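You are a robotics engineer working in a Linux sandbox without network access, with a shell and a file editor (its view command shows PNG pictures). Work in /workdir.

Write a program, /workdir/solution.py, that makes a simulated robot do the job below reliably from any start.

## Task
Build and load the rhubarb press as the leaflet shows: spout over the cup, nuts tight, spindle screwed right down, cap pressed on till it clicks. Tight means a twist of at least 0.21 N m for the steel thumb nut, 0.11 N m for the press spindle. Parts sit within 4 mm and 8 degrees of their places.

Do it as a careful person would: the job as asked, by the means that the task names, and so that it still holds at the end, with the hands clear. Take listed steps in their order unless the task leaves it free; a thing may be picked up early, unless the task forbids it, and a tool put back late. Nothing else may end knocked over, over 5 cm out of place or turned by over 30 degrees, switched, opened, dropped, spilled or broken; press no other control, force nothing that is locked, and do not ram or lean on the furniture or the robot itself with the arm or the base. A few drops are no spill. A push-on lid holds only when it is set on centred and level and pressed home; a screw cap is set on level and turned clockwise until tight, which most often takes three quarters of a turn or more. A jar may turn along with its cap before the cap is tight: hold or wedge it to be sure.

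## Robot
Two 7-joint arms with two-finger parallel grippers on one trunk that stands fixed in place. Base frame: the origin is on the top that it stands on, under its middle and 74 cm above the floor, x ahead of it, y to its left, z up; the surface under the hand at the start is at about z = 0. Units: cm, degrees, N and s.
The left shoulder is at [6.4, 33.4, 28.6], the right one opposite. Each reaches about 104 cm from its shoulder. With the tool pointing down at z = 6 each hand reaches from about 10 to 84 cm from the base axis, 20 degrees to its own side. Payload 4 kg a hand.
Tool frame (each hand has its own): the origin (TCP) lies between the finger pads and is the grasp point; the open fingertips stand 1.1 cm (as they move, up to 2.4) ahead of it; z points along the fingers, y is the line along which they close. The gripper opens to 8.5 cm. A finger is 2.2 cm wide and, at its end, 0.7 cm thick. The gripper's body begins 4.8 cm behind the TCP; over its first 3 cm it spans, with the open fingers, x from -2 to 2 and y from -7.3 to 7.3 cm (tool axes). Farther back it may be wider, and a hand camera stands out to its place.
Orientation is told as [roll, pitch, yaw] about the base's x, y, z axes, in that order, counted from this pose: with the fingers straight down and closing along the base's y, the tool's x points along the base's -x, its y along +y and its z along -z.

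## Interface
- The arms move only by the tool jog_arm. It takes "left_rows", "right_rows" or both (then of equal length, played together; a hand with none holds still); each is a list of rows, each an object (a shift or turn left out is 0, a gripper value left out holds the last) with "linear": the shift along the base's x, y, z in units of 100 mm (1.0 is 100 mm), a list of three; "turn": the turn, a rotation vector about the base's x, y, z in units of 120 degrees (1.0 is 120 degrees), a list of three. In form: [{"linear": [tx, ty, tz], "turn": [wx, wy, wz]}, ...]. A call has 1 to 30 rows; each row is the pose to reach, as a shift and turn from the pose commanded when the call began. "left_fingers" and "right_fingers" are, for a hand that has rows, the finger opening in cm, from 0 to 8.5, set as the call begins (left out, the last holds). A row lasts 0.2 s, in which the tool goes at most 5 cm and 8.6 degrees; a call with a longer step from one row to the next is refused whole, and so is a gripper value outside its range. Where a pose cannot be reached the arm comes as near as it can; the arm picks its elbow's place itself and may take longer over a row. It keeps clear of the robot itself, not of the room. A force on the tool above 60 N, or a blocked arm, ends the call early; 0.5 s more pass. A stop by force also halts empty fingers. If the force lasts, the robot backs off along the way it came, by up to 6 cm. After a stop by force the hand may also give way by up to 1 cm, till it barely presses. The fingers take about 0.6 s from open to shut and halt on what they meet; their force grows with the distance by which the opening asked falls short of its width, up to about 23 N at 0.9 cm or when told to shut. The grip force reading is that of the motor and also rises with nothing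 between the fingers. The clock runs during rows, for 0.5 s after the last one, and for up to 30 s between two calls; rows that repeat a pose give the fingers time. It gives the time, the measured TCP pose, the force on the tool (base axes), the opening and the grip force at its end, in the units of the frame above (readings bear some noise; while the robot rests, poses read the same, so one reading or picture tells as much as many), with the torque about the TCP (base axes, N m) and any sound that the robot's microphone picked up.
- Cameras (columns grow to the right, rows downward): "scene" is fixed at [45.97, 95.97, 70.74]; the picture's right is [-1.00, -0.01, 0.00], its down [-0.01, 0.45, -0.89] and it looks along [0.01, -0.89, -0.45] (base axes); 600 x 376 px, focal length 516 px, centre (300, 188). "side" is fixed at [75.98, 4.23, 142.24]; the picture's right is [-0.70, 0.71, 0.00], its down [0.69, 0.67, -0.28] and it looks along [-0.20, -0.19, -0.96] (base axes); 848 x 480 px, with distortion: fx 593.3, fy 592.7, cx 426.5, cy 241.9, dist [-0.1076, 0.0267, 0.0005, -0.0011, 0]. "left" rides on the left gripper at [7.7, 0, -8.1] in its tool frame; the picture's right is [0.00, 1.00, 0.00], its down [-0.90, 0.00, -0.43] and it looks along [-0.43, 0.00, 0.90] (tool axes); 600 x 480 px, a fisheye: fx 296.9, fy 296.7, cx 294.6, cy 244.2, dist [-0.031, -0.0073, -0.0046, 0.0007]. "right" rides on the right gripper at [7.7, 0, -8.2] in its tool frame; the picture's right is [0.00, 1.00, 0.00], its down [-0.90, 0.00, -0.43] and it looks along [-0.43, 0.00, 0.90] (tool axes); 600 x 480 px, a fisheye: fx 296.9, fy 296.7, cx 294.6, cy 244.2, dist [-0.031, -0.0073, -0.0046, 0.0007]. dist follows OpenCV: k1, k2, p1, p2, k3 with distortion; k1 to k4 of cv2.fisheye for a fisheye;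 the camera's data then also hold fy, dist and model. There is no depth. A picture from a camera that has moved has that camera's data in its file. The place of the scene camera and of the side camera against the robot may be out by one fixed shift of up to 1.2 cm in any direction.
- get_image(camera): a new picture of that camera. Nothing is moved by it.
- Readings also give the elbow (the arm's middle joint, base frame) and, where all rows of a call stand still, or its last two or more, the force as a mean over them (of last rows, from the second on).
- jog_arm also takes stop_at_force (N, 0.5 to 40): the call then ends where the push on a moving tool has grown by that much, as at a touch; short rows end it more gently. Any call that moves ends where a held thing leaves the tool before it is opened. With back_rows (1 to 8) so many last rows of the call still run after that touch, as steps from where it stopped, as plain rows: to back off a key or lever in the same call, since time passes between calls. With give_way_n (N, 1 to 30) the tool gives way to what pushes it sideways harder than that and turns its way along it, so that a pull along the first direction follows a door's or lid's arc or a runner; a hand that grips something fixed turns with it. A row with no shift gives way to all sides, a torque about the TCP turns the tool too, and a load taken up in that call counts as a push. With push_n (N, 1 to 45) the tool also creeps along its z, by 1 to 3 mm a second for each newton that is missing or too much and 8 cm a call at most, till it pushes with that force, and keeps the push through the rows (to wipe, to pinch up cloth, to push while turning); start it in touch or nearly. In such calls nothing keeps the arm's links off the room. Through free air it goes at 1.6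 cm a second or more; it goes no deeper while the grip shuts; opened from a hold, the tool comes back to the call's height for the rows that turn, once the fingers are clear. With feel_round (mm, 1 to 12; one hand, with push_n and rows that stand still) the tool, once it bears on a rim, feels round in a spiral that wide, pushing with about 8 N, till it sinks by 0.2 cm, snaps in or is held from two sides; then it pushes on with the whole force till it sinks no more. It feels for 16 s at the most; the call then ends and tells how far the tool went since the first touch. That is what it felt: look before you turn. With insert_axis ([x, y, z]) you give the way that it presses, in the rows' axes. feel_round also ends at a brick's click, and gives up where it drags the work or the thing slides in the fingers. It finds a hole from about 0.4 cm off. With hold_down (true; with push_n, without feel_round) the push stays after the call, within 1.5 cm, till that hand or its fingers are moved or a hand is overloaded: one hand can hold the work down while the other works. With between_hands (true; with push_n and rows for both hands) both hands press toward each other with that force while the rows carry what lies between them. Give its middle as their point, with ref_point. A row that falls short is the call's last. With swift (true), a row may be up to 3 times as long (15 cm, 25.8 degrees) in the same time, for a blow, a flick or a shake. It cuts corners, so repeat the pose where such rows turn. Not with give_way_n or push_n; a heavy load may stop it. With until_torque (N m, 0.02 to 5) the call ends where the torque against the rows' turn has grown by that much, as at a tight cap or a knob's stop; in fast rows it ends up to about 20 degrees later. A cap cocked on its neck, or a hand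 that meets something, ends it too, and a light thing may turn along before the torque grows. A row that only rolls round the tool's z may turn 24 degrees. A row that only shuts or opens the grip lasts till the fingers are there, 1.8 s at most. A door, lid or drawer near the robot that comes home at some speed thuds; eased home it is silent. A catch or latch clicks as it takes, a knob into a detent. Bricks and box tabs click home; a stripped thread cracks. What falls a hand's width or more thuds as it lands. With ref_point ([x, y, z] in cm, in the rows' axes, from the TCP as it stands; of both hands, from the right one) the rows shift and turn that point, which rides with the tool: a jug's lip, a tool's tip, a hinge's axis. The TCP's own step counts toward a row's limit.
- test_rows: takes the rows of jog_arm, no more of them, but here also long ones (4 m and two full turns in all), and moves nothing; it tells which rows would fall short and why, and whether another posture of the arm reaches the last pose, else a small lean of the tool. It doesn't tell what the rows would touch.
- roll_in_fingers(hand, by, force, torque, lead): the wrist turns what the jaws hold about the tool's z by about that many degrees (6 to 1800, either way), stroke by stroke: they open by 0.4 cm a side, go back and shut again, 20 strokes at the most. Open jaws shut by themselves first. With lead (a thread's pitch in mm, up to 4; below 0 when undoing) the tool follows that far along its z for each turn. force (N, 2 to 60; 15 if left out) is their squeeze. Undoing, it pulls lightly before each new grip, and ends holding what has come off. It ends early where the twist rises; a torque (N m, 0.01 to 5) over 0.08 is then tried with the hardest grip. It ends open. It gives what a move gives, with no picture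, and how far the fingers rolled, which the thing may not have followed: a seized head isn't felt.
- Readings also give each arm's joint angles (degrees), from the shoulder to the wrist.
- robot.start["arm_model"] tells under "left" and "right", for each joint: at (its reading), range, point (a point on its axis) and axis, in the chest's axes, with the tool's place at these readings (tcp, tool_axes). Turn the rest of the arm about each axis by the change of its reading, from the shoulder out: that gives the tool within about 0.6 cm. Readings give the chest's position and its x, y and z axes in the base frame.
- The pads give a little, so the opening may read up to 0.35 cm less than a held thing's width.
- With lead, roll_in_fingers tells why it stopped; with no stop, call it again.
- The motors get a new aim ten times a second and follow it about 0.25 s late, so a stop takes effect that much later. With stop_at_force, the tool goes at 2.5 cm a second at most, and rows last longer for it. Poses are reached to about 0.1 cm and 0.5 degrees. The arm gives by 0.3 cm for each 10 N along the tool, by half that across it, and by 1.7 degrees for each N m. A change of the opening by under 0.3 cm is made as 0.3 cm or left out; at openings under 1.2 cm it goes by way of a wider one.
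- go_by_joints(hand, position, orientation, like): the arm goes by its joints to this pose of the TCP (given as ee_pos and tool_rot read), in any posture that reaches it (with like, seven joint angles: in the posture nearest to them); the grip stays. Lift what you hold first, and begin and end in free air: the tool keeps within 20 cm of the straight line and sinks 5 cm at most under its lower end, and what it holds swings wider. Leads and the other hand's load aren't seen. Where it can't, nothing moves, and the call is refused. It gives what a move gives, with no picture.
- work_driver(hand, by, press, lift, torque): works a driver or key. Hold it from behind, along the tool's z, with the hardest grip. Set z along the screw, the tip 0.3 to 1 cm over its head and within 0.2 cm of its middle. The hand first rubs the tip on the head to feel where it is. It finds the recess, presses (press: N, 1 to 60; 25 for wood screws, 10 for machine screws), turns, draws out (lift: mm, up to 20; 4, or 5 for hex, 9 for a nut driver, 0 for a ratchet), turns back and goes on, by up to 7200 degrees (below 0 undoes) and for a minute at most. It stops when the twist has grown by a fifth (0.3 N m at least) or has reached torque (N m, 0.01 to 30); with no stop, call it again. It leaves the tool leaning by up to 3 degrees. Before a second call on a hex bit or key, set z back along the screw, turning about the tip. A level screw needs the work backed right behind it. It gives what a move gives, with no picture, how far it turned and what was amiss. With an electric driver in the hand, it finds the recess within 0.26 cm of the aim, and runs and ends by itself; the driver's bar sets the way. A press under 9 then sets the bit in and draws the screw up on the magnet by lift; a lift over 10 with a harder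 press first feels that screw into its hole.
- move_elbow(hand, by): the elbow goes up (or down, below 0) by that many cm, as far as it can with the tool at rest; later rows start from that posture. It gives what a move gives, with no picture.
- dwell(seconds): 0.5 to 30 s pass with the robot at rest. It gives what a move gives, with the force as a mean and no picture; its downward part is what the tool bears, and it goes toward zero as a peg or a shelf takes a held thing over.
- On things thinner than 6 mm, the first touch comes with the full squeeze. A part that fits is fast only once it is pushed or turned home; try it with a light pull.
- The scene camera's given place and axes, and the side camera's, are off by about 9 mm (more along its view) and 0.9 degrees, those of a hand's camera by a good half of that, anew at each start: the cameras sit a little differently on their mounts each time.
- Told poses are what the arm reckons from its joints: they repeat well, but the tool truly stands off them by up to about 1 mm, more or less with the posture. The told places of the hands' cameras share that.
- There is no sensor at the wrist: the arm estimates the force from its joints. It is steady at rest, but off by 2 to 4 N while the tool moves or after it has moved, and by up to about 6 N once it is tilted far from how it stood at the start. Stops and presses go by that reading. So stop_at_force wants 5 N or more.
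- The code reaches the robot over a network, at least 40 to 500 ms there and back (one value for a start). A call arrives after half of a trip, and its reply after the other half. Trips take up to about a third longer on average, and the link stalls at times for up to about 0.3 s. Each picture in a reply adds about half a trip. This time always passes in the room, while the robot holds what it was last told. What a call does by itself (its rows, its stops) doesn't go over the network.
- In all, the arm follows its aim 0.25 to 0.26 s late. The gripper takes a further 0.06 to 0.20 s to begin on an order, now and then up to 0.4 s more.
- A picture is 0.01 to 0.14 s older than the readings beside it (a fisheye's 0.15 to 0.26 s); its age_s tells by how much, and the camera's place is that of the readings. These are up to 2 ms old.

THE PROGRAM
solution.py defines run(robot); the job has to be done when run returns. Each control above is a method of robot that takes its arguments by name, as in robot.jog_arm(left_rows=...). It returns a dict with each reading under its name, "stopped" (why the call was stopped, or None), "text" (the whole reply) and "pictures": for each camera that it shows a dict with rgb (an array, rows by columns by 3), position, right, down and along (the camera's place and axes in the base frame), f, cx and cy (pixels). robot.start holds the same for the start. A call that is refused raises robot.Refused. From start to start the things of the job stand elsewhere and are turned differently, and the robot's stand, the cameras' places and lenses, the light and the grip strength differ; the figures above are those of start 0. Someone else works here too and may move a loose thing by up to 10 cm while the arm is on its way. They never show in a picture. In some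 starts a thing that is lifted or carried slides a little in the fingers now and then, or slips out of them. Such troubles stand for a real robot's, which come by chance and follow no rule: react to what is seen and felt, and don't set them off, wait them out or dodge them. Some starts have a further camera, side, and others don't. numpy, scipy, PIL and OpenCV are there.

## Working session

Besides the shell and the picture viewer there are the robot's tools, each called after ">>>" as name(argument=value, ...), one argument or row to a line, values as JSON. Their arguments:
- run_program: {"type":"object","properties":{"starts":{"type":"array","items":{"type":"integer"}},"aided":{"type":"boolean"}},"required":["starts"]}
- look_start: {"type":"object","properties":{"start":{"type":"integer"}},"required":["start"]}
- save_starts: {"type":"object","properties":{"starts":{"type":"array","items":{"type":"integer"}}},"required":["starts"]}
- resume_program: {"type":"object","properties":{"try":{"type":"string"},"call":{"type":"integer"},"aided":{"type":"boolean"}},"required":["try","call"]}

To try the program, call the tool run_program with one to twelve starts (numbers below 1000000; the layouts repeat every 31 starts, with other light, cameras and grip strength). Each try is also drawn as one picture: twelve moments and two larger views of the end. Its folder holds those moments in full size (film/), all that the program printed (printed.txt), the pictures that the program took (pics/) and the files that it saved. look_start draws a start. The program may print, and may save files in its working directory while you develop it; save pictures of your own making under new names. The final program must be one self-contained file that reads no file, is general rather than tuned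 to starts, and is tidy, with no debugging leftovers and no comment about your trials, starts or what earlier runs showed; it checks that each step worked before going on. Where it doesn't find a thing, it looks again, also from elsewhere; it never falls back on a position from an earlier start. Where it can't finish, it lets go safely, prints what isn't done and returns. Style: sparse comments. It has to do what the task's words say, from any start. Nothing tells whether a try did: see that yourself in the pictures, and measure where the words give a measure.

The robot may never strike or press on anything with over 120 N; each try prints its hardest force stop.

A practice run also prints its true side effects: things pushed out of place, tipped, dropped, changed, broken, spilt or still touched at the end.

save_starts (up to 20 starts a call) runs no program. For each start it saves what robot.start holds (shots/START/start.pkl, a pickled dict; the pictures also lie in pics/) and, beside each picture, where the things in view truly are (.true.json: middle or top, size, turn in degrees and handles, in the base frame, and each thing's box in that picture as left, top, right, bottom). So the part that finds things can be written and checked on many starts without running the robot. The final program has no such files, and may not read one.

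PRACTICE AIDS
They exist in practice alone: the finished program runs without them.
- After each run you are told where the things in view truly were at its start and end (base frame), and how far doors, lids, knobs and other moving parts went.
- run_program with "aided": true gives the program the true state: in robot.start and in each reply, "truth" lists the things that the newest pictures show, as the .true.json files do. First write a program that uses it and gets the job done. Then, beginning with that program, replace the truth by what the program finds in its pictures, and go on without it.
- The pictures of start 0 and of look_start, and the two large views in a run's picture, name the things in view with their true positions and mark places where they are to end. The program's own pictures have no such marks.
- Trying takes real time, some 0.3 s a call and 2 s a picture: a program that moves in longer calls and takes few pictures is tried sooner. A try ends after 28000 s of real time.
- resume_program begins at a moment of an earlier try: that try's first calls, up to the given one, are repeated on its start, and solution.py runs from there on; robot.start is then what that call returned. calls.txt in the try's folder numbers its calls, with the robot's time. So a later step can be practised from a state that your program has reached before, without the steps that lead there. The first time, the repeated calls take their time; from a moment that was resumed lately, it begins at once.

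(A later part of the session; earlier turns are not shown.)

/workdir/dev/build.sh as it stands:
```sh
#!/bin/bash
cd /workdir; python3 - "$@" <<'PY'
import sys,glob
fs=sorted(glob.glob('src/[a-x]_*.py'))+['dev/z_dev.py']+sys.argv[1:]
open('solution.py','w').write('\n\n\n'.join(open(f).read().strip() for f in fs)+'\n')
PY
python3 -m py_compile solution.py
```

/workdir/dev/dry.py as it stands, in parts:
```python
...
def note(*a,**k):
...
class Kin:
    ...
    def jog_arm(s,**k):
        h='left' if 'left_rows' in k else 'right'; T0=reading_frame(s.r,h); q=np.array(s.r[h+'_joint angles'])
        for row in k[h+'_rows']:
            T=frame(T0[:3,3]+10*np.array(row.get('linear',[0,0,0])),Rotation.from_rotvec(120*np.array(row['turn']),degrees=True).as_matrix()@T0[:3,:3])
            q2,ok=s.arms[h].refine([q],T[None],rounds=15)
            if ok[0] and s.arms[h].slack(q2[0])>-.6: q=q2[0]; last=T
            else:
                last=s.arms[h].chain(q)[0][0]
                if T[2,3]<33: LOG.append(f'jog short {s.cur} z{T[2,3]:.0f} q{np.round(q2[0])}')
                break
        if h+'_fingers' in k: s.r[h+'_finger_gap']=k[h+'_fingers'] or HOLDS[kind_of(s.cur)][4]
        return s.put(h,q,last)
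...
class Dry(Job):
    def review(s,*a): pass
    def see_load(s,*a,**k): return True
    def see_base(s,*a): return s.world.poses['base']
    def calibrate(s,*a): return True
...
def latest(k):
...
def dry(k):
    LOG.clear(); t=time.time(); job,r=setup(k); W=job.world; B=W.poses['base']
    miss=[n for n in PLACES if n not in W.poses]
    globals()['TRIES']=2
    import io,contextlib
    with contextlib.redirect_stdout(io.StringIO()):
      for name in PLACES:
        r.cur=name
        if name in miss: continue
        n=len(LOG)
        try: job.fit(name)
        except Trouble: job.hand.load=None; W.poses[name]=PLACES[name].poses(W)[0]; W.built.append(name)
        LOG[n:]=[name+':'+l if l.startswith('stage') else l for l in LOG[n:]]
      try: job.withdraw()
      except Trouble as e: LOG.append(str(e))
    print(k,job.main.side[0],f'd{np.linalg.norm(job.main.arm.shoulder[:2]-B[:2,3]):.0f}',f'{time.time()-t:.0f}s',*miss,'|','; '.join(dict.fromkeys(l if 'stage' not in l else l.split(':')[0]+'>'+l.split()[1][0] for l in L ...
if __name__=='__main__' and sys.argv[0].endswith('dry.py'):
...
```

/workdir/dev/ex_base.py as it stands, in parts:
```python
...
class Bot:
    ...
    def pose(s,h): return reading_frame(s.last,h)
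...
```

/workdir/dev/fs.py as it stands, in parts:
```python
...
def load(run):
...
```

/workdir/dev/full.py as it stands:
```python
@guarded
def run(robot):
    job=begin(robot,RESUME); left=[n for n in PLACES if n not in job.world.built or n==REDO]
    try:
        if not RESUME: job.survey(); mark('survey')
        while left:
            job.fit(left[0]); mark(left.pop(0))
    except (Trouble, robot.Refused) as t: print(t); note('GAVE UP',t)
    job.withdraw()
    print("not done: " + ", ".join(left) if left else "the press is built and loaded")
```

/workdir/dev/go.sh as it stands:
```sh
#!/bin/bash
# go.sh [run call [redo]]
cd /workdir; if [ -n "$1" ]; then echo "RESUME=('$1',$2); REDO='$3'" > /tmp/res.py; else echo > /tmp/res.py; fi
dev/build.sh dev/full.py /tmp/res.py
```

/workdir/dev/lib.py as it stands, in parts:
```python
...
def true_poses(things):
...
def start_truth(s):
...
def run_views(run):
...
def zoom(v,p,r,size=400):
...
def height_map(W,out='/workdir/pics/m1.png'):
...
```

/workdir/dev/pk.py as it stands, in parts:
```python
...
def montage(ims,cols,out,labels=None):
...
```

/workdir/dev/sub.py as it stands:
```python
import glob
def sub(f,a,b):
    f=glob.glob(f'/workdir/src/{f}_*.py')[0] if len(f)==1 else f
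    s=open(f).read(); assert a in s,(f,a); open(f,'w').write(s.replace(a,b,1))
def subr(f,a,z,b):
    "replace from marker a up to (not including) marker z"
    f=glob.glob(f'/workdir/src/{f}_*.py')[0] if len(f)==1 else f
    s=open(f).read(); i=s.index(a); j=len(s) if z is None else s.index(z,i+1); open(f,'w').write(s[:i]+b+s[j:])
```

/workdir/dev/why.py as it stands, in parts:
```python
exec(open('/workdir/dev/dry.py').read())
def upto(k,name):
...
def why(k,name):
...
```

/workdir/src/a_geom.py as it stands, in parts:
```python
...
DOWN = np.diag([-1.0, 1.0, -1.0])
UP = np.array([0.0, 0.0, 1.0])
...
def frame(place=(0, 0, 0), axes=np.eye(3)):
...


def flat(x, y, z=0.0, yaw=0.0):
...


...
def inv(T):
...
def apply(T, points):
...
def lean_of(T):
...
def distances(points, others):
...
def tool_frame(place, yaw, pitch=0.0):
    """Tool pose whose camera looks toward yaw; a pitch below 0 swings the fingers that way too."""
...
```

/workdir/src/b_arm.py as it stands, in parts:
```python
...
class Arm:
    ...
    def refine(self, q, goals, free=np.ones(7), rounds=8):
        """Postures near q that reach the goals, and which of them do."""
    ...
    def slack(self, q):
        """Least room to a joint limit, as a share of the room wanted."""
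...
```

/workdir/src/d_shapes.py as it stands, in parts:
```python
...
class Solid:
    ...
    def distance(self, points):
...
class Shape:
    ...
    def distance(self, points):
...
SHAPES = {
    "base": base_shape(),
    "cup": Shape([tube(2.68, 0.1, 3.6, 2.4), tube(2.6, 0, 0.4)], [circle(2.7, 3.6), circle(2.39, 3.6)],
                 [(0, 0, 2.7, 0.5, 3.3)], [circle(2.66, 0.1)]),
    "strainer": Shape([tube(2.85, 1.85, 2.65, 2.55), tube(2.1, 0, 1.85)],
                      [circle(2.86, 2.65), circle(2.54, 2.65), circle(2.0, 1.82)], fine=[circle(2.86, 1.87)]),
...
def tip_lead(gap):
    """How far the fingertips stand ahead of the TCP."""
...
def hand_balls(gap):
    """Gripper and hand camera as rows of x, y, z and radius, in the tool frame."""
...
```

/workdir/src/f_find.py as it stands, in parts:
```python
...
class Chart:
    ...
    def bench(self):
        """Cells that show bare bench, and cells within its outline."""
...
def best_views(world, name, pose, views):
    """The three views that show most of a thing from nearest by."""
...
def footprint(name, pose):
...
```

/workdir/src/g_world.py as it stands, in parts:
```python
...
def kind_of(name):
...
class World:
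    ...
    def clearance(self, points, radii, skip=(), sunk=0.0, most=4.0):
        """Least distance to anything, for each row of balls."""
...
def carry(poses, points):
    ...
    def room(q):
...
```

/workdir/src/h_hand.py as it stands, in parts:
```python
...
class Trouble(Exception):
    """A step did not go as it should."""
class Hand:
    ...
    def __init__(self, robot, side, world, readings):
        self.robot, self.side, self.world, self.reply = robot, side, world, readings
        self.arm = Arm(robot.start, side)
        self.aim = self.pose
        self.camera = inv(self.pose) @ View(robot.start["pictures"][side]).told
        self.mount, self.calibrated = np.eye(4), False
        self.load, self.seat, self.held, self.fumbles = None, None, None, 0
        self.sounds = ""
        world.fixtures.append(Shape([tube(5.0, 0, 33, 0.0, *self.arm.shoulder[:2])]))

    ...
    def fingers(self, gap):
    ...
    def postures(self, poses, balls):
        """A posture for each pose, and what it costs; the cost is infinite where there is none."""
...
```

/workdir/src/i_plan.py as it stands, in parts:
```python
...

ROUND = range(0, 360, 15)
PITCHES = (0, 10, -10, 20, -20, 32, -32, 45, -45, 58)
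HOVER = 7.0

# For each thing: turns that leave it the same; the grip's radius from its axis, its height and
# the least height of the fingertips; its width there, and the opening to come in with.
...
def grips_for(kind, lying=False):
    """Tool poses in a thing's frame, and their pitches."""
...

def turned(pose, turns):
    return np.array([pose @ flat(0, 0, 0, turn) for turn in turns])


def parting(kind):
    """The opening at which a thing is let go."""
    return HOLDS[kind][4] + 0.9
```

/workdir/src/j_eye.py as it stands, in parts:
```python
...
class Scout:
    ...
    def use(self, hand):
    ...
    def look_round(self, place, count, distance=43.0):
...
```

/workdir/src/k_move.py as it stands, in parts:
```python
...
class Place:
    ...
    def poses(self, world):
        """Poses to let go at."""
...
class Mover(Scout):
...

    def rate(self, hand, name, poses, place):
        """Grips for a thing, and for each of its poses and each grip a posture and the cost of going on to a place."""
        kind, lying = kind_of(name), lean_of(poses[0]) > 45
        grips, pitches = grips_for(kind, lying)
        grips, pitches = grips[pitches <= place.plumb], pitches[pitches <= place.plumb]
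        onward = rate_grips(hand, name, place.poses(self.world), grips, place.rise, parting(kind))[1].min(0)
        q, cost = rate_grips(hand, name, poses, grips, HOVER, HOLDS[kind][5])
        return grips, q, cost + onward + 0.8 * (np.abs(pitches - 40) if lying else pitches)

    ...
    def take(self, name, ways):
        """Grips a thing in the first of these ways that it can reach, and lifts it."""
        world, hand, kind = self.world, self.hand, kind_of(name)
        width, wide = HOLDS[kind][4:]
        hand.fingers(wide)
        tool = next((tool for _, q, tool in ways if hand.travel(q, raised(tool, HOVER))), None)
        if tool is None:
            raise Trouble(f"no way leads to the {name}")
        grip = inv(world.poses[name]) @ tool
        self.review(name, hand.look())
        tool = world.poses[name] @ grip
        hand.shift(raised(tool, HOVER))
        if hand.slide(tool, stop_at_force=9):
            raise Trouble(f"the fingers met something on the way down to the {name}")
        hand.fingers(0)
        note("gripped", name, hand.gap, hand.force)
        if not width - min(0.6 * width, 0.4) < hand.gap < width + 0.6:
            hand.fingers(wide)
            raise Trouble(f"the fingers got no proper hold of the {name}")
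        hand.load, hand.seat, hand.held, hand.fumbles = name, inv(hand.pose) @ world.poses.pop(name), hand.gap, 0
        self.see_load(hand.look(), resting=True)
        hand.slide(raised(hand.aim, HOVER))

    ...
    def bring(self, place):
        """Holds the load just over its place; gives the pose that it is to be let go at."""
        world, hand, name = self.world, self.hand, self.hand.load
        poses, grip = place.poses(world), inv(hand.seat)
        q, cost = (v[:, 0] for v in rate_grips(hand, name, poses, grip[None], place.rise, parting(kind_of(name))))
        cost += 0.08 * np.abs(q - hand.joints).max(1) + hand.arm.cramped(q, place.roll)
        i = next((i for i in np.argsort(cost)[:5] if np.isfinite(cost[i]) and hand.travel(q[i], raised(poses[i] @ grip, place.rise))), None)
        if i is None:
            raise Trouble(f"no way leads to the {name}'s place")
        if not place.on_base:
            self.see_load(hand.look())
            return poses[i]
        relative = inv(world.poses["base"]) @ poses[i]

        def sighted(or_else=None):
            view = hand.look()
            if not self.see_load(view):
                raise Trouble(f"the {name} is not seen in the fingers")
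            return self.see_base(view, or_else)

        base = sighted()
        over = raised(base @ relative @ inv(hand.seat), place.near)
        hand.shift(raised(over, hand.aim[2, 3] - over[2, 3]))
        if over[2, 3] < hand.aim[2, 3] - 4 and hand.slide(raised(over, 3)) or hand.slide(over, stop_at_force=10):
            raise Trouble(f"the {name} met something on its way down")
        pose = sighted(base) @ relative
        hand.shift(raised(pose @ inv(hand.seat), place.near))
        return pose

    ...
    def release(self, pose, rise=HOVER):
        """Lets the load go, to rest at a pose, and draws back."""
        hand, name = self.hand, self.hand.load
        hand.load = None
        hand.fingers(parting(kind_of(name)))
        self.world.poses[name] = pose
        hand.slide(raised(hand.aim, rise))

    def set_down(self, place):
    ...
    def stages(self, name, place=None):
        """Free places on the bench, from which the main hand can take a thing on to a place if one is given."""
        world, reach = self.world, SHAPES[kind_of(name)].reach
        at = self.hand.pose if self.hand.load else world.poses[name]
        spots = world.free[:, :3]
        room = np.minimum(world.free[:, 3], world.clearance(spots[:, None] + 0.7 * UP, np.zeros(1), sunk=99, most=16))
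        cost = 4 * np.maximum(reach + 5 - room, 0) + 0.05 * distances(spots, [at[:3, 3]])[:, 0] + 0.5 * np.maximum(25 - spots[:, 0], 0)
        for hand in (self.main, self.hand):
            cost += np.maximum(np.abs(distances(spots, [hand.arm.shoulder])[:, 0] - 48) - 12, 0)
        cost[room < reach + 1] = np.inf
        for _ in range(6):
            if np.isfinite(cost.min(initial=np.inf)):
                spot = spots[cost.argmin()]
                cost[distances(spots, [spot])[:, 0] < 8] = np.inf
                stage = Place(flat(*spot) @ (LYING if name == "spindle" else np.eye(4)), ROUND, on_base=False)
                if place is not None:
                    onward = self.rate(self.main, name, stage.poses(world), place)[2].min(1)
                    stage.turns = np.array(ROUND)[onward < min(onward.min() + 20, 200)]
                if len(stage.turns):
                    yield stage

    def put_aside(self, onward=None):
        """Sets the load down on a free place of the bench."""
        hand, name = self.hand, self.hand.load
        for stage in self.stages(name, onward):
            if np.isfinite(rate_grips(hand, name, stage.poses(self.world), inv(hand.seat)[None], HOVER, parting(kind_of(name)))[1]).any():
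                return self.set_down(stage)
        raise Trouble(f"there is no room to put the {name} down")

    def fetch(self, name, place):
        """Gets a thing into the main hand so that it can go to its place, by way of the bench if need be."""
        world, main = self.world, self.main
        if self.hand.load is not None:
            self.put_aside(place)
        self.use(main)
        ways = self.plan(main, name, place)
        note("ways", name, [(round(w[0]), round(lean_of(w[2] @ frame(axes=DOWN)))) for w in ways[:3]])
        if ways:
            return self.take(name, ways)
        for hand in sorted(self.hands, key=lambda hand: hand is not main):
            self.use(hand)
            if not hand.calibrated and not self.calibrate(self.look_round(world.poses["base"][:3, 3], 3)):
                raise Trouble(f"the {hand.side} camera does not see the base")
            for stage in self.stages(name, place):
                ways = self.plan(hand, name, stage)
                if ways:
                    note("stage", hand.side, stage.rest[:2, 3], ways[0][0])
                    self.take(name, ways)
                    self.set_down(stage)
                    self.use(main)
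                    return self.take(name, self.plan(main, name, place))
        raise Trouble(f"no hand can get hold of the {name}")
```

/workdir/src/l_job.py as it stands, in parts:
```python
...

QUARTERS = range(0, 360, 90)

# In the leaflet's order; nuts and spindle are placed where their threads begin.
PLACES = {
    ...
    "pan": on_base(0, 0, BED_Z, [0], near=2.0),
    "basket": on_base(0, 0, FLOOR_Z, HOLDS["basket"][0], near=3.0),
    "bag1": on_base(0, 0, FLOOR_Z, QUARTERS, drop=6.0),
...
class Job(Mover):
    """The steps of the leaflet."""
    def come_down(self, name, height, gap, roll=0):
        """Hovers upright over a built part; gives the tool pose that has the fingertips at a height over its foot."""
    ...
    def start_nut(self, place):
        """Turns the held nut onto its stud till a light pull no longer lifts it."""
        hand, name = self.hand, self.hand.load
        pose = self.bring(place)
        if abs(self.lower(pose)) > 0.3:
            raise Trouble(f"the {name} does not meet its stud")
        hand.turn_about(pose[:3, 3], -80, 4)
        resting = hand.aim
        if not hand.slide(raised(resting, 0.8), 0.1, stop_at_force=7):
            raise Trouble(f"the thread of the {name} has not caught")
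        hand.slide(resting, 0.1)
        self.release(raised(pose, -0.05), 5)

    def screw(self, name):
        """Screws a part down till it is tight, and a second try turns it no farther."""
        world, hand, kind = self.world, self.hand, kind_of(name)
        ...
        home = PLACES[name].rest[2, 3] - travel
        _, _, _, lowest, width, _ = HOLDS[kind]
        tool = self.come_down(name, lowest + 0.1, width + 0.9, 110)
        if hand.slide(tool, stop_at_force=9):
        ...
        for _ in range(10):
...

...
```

```bash
cd /workdir && cat > /tmp/w.py <<'E'
exec(open('/workdir/dev/why.py').read())
ims=[]
for k in (7,8,12,16):
    job=upto(k,'spindle'); W=job.world; pose=W.poses['spindle']
    print(k,pose[:3,3],'axis',pose[:3,2])
    im=height_map(W); ims.append(cv2.resize(im,(500,500)))
    for h in (job.main,*[h for h in job.hands if h is not job.main]):
        job.use(h)
        grips,pit=grips_for('spindle',True); tools=pose@grips
        balls=np.vstack([hand_balls(4.5),hand_balls(3.0)]); pts=carry(tools,balls[:,:3])
        floor=(pts[...,2]-balls[:,3]).min(1); room=W.clearance(pts,balls[:,3],['spindle'],sunk=9,most=2)
        q,c=h.postures(tools,balls)
        own=np.array([(SHAPES['spindle'].distance(apply(g,balls[balls[:,3]>.5,:3]))-balls[balls[:,3]>.5,3]).min() for g in grips])
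        ok=floor>0
        print(' ',h.side,'pit',pit[ok],'room',room[ok],'post',np.isfinite(c[ok])*1)
montage(ims,2,'/workdir/pics/m1.png')
E
python3 /tmp/w.py
```

```text
7 [33.78 -4.8   0.8 ] axis [0.75 0.64 0.16]
  right pit [24 30 36 42 48 54 60 66 72 78 84 90 96 36 42 48 54 60 66 72 78 84 90 96] room [-0.38 -0.41 -0.44 -0.46 -0.46 -0.46 -0.45 -0.45 -0.43 -0.41 -0.54 -0.78 -1.   -0.44 -0.46 -0.46 -0.46 -0.45 -0.45 -0.43 -0.41 -0.54 -0.78 -1.  ] post [0 0 1 1 1 1 1 1 1 1 1 1 1 1 1 1 1 1 1 1 1 1 1 1]
  left pit [24 30 36 42 48 54 60 66 72 78 84 90 96 36 42 48 54 60 66 72 78 84 90 96] room [-0.38 -0.41 -0.44 -0.46 -0.46 -0.46 -0.45 -0.45 -0.43 -0.41 -0.54 -0.78 -1.   -0.44 -0.46 -0.46 -0.46 -0.45 -0.45 -0.43 -0.41 -0.54 -0.78 -1.  ] post [1 1 1 1 1 1 1 1 1 1 1 1 1 1 1 1 1 1 1 1 1 1 1 1]
8 [32.88 -4.7   0.74] axis [-0.15 -0.97  0.18]
  right pit [24 30 36 42 48 54 60 66 72 78 84 90 96 36 42 48 54 60 66 72 78 84 90 96] room [-1.2  -1.23 -1.26 -1.29 -1.32 -1.35 -1.38 -1.41 -1.44 -1.46 -1.52 -1.59 -1.66 -1.26 -1.29 -1.32 -1.35 -1.38 -1.41 -1.44 -1.46 -1.52 -1.59 -1.66] post [0 0 0 0 1 1 1 1 1 1 1 1 1 0 0 1 1 1 1 1 1 1 1 1]
  left pit [24 30 36 42 48 54 60 66 72 78 84 90 96 36 42 48 54 60 66 72 78 84 90 96] room [-1.2  -1.23 -1.26 -1.29 -1.32 -1.35 -1.38 -1.41 -1.44 -1.46 -1.52 -1.59 -1.66 -1.26 -1.29 -1.32 -1.35 -1.38 -1.41 -1.44 -1.46 -1.52 -1.59 -1.66] post [0 1 1 1 1 1 1 1 1 1 1 1 1 1 1 1 1 1 1 1 1 1 1 1]
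12 [ 32.81 -22.77   0.74] axis [-0.5  -0.85  0.18]
  right pit [24 30 36 42 48 54 60 66 72 78 84 90 96 36 42 48 54 60 66 72 78 84 90 96] room [-0.46 -0.49 -0.52 -0.55 -0.58 -0.61 -0.64 -0.67 -0.7  -0.72 -0.82 -0.94 -1.06 -0.52 -0.55 -0.58 -0.61 -0.64 -0.67 -0.7  -0.72 -0.82 -0.94 -1.06] post [0 0 0 0 0 0 0 0 0 1 1 1 1 0 0 0 0 0 0 0 1 1 1 1]
  left pit [24 30 36 42 48 54 60 66 72 78 84 90 96 36 42 48 54 60 66 72 78 84 90 96] room [-0.46 -0.49 -0.52 -0.55 -0.58 -0.61 -0.64 -0.67 -0.7  -0.72 -0.82 -0.94 -1.06 -0.52 -0.55 -0.58 -0.61 -0.64 -0.67 -0.7  -0.72 -0.82 -0.94 -1.06] post [0 0 0 0 0 0 1 1 1 1 1 1 1 0 0 0 0 1 1 1 1 1 1 1]
16 [ 41.11 -20.55   0.76] axis [0.43 0.88 0.17]
  right pit [24 30 36 42 48 54 60 66 72 78 84 90 96 36 42 48 54 60 66 72 78 84 90 96] room [ 0.02 -0.03 -0.06 -0.09 -0.11 -0.13 -0.13 -0.13 -0.12 -0.11 -0.24 -0.46 -0.59 -0.06 -0.09 -0.11 -0.13 -0.13 -0.13 -0.12 -0.11 -0.24 -0.46 -0.59] post [1 1 1 1 1 1 1 1 1 1 1 1 1 1 1 1 1 1 1 1 1 1 1 1]
  left pit [24 30 36 42 48 54 60 66 72 78 84 90 96 36 42 48 54 60 66 72 78 84 90 96] room [ 0.02 -0.03 -0.06 -0.09 -0.11 -0.13 -0.13 -0.13 -0.12 -0.11 -0.24 -0.46 -0.59 -0.06 -0.09 -0.11 -0.13 -0.13 -0.13 -0.12 -0.11 -0.24 -0.46 -0.59] post [1 1 1 1 1 1 1 1 1 1 1 1 1 1 1 1 1 1 1 1 1 1 1 1]
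```

View /workdir/pics/m1.png

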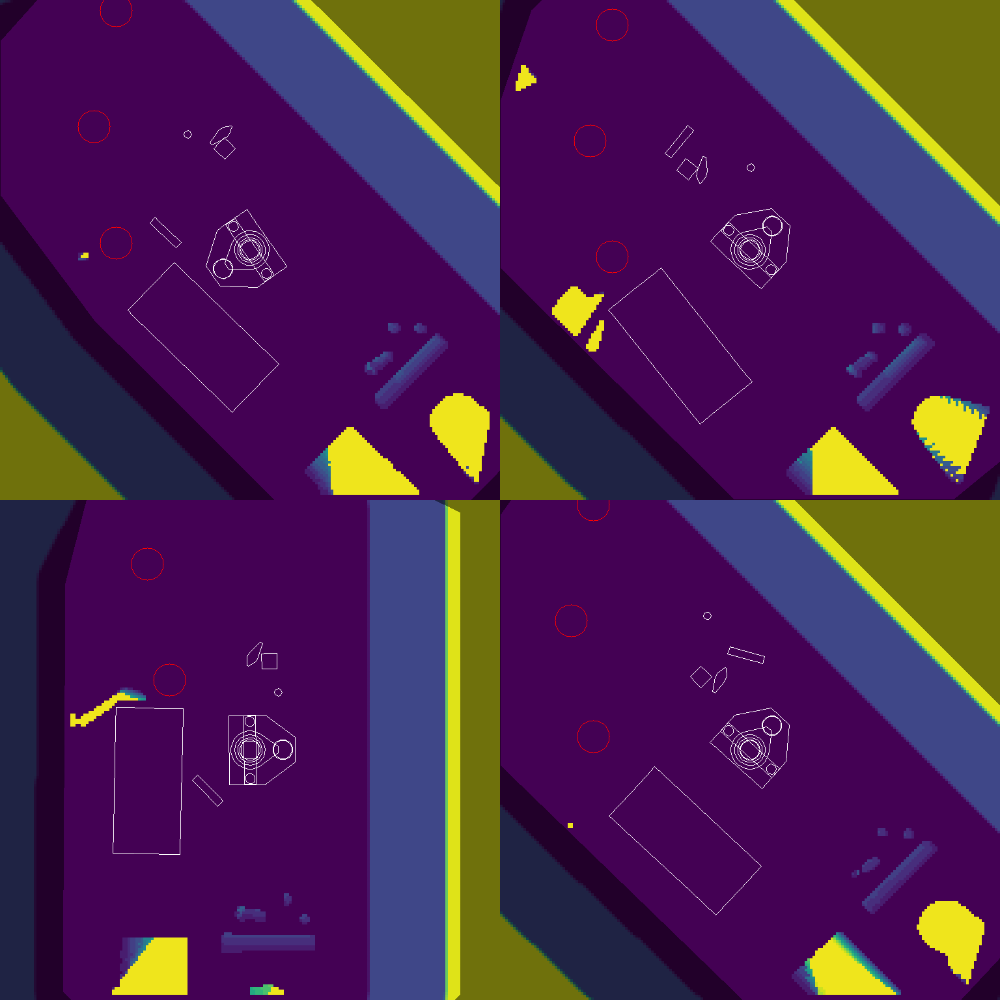

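```bash
cd /workdir && cat > /tmp/w.py <<'E'
exec(open('/workdir/dev/why.py').read())
ims=[]
for k in range(31):
    if not latest(k): 
        P=true_poses(start_truth(k)); print(k,'no survey; spindle z',P['spindle'][2,3] if 'spindle' in P else None); continue
    job=upto(k,'spindle'); W=job.world; pose=W.poses['spindle']
    if lean_of(pose)<45: continue
    d,c=latest(k); V,L=run_views(d.split('/')[-1]); n=next((i for i,e in enumerate(L) if e['call']>c),len(L)); V=V[:n]
    for v in V: v.pose=v.told@job.main.mount
    v=best_views(W,'spindle',pose,V)[-1]
    im,f=zoom(v,apply(pose,[0,0,4.8]),8,330)
    H=inv(pose)@W.poses['holder'] if 'holder' in W.poses else None
    if H is not None:
        c=apply(pose,[0,0,4.8]); print(k,'collar to holder',SHAPES['holder'].distance(apply(inv(W.poses['holder']),c[None]))-1.5, 'holder in spindle frame',H[1:3,3])
    ims.append((im,str(k)))
montage([i for i,_ in ims],4,'/workdir/pics/m1.png',[n for _,n in ims])
E
python3 /tmp/w.py; grep -h -i -E "holder|stand|block" runs/031_start38/*.txt | head -5; python3 - <<'E'
import json,glob
for f in sorted(glob.glob('/workdir/shots/7/pics/*.true.json'))[:1]:
    j=json.load(open(f)); print([t['name'] for t in j['things']])
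E
```

```text
0 collar to holder [5.95] holder in spindle frame [-10.19   5.09]
1 collar to holder [12.] holder in spindle frame [-5.69 19.83]
2 collar to holder [4.22] holder in spindle frame [-7.37  8.38]
4 collar to holder [1.39] holder in spindle frame [ 2.1  -1.01]
5 collar to holder [3.71] holder in spindle frame [ 1.46 -2.83]
6 collar to holder [7.75] holder in spindle frame [-11.21   2.17]
7 collar to holder [-0.05] holder in spindle frame [-3.58  1.77]
8 collar to holder [0.32] holder in spindle frame [-4.34  3.96]
9 collar to holder [1.91] holder in spindle frame [ 2.84 -0.72]
10 collar to holder [10.8] holder in spindle frame [-0.99 19.06]
11 collar to holder [0.81] holder in spindle frame [-2.74  8.78]
12 collar to holder [1.06] holder in spindle frame [4.69 3.11]
15 collar to holder [6.03] holder in spindle frame [ 4.67 13.64]
16 collar to holder [1.13] holder in spindle frame [5.2  2.13]
17 no survey; spindle z 0.3500000000000001
18 no survey; spindle z 1.4
19 no survey; spindle z 1.4
20 no survey; spindle z 1.4
21 no survey; spindle z 1.4
22 no survey; spindle z 1.4
23 no survey; spindle z 1.4
25 no survey; spindle z 0.3500000000000001
26 no survey; spindle z 1.4
27 no survey; spindle z 1.4
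28 no survey; spindle z 1.4
29 no survey; spindle z 1.4
30 no survey; spindle z 1.4
['press base', 'juice cup', 'juice strainer', 'juice pan', 'press basket', 'rhubarb pulp bag', 'drain disc', 'rhubarb pulp bag', 'press plate', 'press beam', 'press handle', 'steel thumb nut', 'steel thumb nut', 'press spindle', 'spindle cap', 'spindle holder']
```

View /workdir/pics/m1.png

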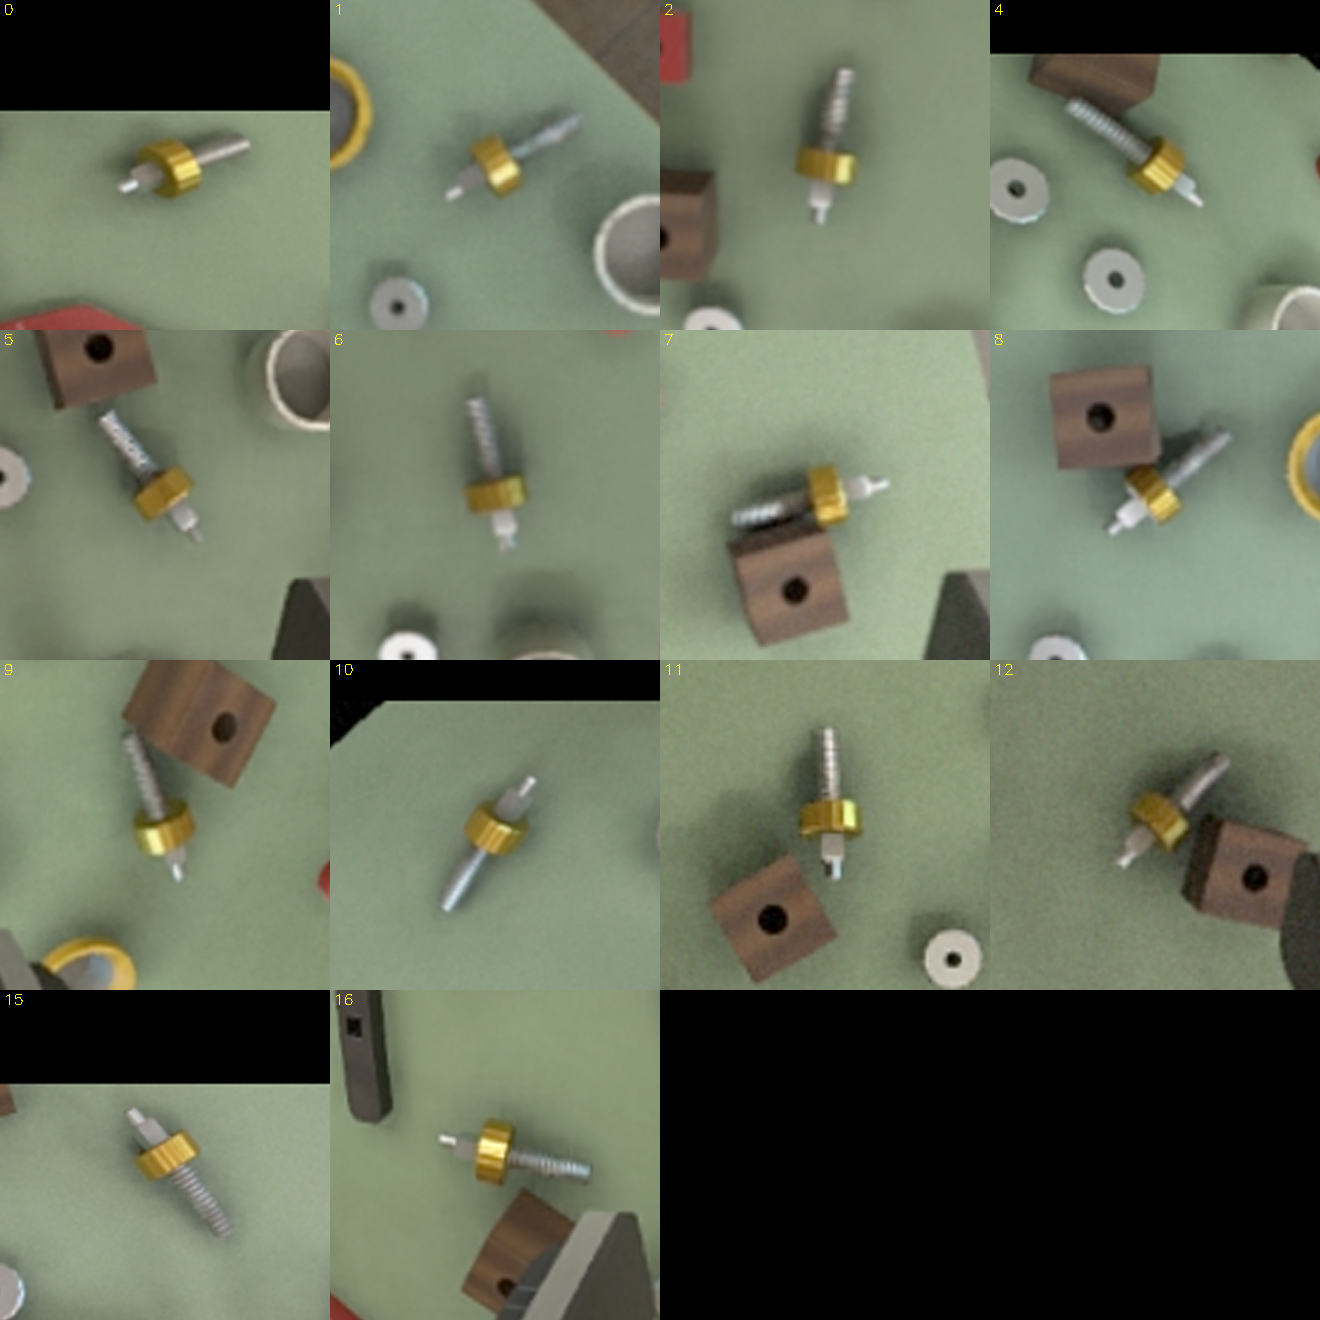

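```bash
cd /workdir && cat > /tmp/e.py <<'E'
import sys; sys.path.insert(0,'/workdir/dev')
from sub import *
subr('i','# For each thing: turns','def turned(','''
class Hold:
    """A way to hold a thing: the grip's height and radius from its axis, the least height of the
    fingertips, the width there and the opening to come in with; turns leave the thing the same."""

    def __init__(self, height, lowest, width, wide, turns=ROUND, radius=0.0):
        self.height, self.lowest, self.width, self.wide, self.turns, self.radius = height, lowest, width, wide, turns, radius
        self.parting = width + 0.9


HOLDS = {
    "cup": Hold(2.3, 1.0, 5.4, 7.2),
    "strainer": Hold(2.25, 1.2, 5.7, 7.4),
    "pan": Hold(1.4, 0.5, 0.3, 2.4, [0], radius=5.35),
    "basket": Hold(5.2, 4.0, 0.65, 2.4, np.arange(16) * 22.5, radius=4.02),
    "bag": Hold(0.95, 0.15, 5.4, 7.4, QUARTERS),
    "disc": Hold(0.55, 0.1, 5.8, 7.4),
    "plate": Hold(2.0, 1.25, 2.8, 4.4),
    "beam": Hold(1.0, 0.15, 3.4, 5.0, [0, 180]),
    "nut": Hold(1.05, 0.4, 2.85, 4.5),
    "spindle": Hold(4.8, 4.3, 3.0, 4.5),
    "handle": Hold(0.7, 0.12, 2.2, 3.8, [0, 180]),
    "cap": Hold(0.9, 0.25, 2.2, 3.8),
}

# A lying spindle whose collar is hemmed in can be moved by its square or by its thread.
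SPINDLE_ENDS = [Hold(6.8, 0, 0.96, 2.3), Hold(2.4, 0, 1.2, 2.4), Hold(1.0, 0, 1.2, 2.4)]


def grips_for(kind, hold, lying):
    """Tool poses in a thing's frame, and their pitches."""
    grips = []
    if lying:
        flattest, depth = (66, 0.6) if hold in SPINDLE_ENDS else (24, 0.8)
        for yaw, sign in ((0, -1), (180, 1)):
            for pitch in sign * np.arange(flattest, 100, 6):
                grips.append((tool_frame((0, 0, hold.height), yaw, pitch) @ flat(0, 0, depth - tip_lead(hold.width)), pitch))
    for pitch in () if lying else PITCHES:
        sine, cosine = abs(math.sin(math.radians(pitch))), math.cos(math.radians(pitch))
        depth = min((hold.height - hold.lowest - 0.8 * sine) / cosine, 0.42 if kind == "bag" else 1.6)  # a bag let go from a deep grip tumbles
        if depth > 0.1:
            for around in range(-135, 136, 15) if kind == "pan" else [90] if kind == "basket" else [0]:
                for yaw in (0, 180) if hold.radius else [0]:
                    tool = tool_frame((0, hold.radius, hold.height), yaw, pitch) @ flat(0, 0, depth - tip_lead(hold.width))
                    grips.append((flat(0, 0, 0, around) @ tool, pitch))
    return np.array([tool for tool, _ in grips]), np.abs([pitch for _, pitch in grips])


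def rate_grips(hand, name, poses, grips, rise, gaps):
    """For each pose of a thing and each grip: the posture with the hand raised over it, and a cost."""
    world, kind = hand.world, kind_of(name)
    tools = (poses[:, None] @ grips[None]).reshape(-1, 4, 4)
    balls = np.vstack([hand_balls(gap) for gap in gaps])
    body = balls[balls[:, 3] > 0.5]
    own = np.array([(SHAPES[kind].distance(apply(grip, body[:, :3])) - body[:, 3]).min() for grip in grips])
    points = carry(tools, balls[:, :3])
    room = np.where(((points[..., 2] - balls[:, 3]).min(1) > 0.0) & np.tile(own > 0.2, len(poses)), 2.0, -1.0)
    for dz in np.linspace(0, rise, 3 + int(rise / 1.6)):
        left = room > 0.1
        room[left] = np.minimum(room[left], world.clearance(points[left] + UP * dz, balls[:, 3], [name], sunk=9, most=2))
    q, cost = np.zeros((len(tools), 7)), np.full(len(tools), np.inf)
    left = np.flatnonzero(room > 0.1)
    if len(left):
        low, price = hand.postures(tools[left], balls)
        lifted = tools[left]
        lifted[:, 2, 3] += rise
        q[left], reached = hand.arm.refine(low, lifted)
        cost[left] = np.where(reached & (hand.arm.slack(q[left]) > 0.4), price + 60 * np.maximum(1 - room[left], 0) ** 2, np.inf)
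    return q.reshape(len(poses), len(grips), 7), cost.reshape(len(poses), len(grips))


''')
subr('i','\n\ndef parting(kind)',None,'')
sub('i','ROUND = range(0, 360, 15)\n','ROUND, QUARTERS = range(0, 360, 15), range(0, 360, 90)\n')
sub('l','QUARTERS = range(0, 360, 90)\n\n','')
sub('l','HOLDS["basket"][0]','HOLDS["basket"].turns')
sub('l','''        _, _, _, lowest, width, _ = HOLDS[kind]
        tool = self.come_down(name, lowest + 0.1, width + 0.9, 110)''','''        tool = self.come_down(name, HOLDS[kind].lowest + 0.1, HOLDS[kind].parting, 110)''')
sub('h','self.load, self.seat, self.held, self.fumbles = None, None, None, 0','self.load, self.hold, self.seat, self.held, self.fumbles = None, None, None, None, 0')
subr('k','    def rate(self','        tool = next((tool','''    def rate(self, hand, name, hold, poses, place):
        """Grips for a thing, and for each of its poses and each grip a posture and the cost of going on to a place."""
        lying = lean_of(poses[0]) > 45
        grips, pitches = grips_for(kind_of(name), hold, lying)
        grips, pitches = grips[pitches <= place.plumb], pitches[pitches <= place.plumb]
        q, cost = rate_grips(hand, name, poses, grips, HOVER, (hold.width, hold.wide))
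        if np.isfinite(cost).any():
            cost += rate_grips(hand, name, place.poses(self.world), grips, place.rise, (hold.width, hold.parting))[1].min(0)
        return grips, q, cost + 0.8 * (np.abs(pitches - 40) if lying else pitches)

    def rate_places(self, place):
        """For each way in which the load may lie at a place, a posture over it and its cost."""
        hand = self.hand
        rated = rate_grips(hand, hand.load, place.poses(self.world), inv(hand.seat)[None], place.rise, (hand.hold.width, hand.hold.parting))
        return [v[:, 0] for v in rated]

    def plan(self, name, hold, place):
        """Ways to take a thing that let it be set at a place, as (cost, posture, tool pose), the best first."""
        hand, pose = self.hand, self.world.poses[name]
        poses = turned(pose, [0] if lean_of(pose) > 45 else hold.turns)
        grips, q, cost = self.rate(hand, name, hold, poses, place)
        cost += 0.08 * np.abs(q - hand.joints).max(2)
        best = [np.unravel_index(i, cost.shape) for i in np.argsort(cost, axis=None)[:6]]
        return [(cost[i, j], q[i, j], poses[i] @ grips[j]) for i, j in best if np.isfinite(cost[i, j])]

    def take(self, name, hold, ways):
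        """Grips a thing in the first of these ways that it can reach, and lifts it."""
        world, hand = self.world, self.hand
        hand.fingers(hold.wide)
''')
sub('k','''        if not width - min(0.6 * width, 0.4) < hand.gap < width + 0.6:
            hand.fingers(wide)''','''        if not hold.width - min(0.6 * hold.width, 0.4) < hand.gap < hold.width + 0.6:
            hand.fingers(hold.wide)''')
sub('k','hand.load, hand.seat, hand.held, hand.fumbles = name, inv(hand.pose) @ world.poses.pop(name), hand.gap, 0','hand.load, hand.hold, hand.held, hand.fumbles = name, hold, hand.gap, 0\n        hand.seat = inv(hand.pose) @ world.poses.pop(name)')
sub('k','q, cost = (v[:, 0] for v in rate_grips(hand, name, poses, grip[None], place.rise, parting(kind_of(name))))','q, cost = self.rate_places(place)')
sub('k','hand.fingers(parting(kind_of(name)))','hand.fingers(hand.hold.parting)')
sub('k','self.rate(self.main, name, stage.poses(world), place)','self.rate(self.main, name, HOLDS[kind_of(name)], stage.poses(world), place)')
sub('k','if np.isfinite(rate_grips(hand, name, stage.poses(self.world), inv(hand.seat)[None], HOVER, parting(kind_of(name)))[1]).any():','if np.isfinite(self.rate_places(stage)[1]).any():')
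sub('k','''        hand, name = self.hand, self.hand.load
        for stage in self.stages(name, onward):''','''        name = self.hand.load
        for stage in self.stages(name, onward):''')
subr('k','    def fetch(',None,'''    def restage(self, hand, name, onward=None):
        """Whether a hand could move a thing to a free place of the bench."""
        world = self.world
        self.use(hand)
        if not hand.calibrated and not self.calibrate(self.look_round(world.poses["base"][:3, 3], 3)):
            raise Trouble(f"the {hand.side} camera does not see the base")
        holds = [HOLDS[kind_of(name)], *(SPINDLE_ENDS if lean_of(world.poses[name]) > 45 else ())]
        for stage in self.stages(name, onward):
            hold, ways = min(((hold, self.plan(name, hold, stage)) for hold in holds), key=lambda way: way[1][0][0] if way[1] else np.inf)
            if ways:
                note("stage", hand.side, name, hold.height, stage.rest[:2, 3], ways[0][0])
                self.take(name, hold, ways)
                self.set_down(stage)
                return True
        return False

    def fetch(self, name, place):
        """Gets a thing into the main hand so that it can go to its place, by way of the bench if need be."""
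        world, hold = self.world, HOLDS[kind_of(name)]
        if self.hand.load is not None:
            self.put_aside(place)
        hands = sorted(self.hands, key=lambda hand: hand is not self.main)
        for _ in range(3):
            self.use(self.main)
            ways = self.plan(name, hold, place)
            note("ways", name, [(round(w[0]), round(lean_of(w[2] @ frame(axes=DOWN)))) for w in ways[:3]])
            if ways:
                return self.take(name, hold, ways)
            loose = [other for other in world.poses if kind_of(other) in HOLDS and other not in (name, *world.built)]
            gaps = {other: distances(footprint(name, world.poses[name])[:, 0], apply(world.poses[other], SHAPES[kind_of(other)].cloud)).min() for other in loose}
            moves = [(name, place)] + [(other, None) for other in sorted(loose, key=gaps.get) if gaps[other] < 8]
            if not any(self.restage(hand, *move) for move in moves for hand in hands):
                break
        raise Trouble(f"no hand can get hold of the {name}")
''')
sub('dev/dry.py',"HOLDS[kind_of(s.cur)][4]","s.width")
sub('dev/dry.py',"    def review(s,*a): pass","    def review(s,*a): pass\n    def take(s,name,hold,ways): s.robot.width=hold.width; return Job.take(s,name,hold,ways)")
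sub('dev/dry.py',"l.split(':')[0]+'>'+l.split()[1][0]","l.split()[2]+'>'+l.split()[1][0]+l.split()[3]")
E
python3 /tmp/e.py && export OMP_NUM_THREADS=1 && (python3 dev/dry.py 7 8 0 & python3 dev/dry.py 12 16 24; wait)
```

```text
12 r d31 8s | nut2>r1.05; spindle>r6.8
7 r d39 8s | spindle>r6.8; handle>r0.7
16 r d46 8s | spindle>r6.8
8 r d40 12s | beam>r1.0; spindle>r6.8
24 r d21 8s | nut1>r1.05; nut2>r1.05
0 r d38 8s | handle>r0.7
```

```bash
cd /workdir && dev/go.sh
```

```text
(no output)
```

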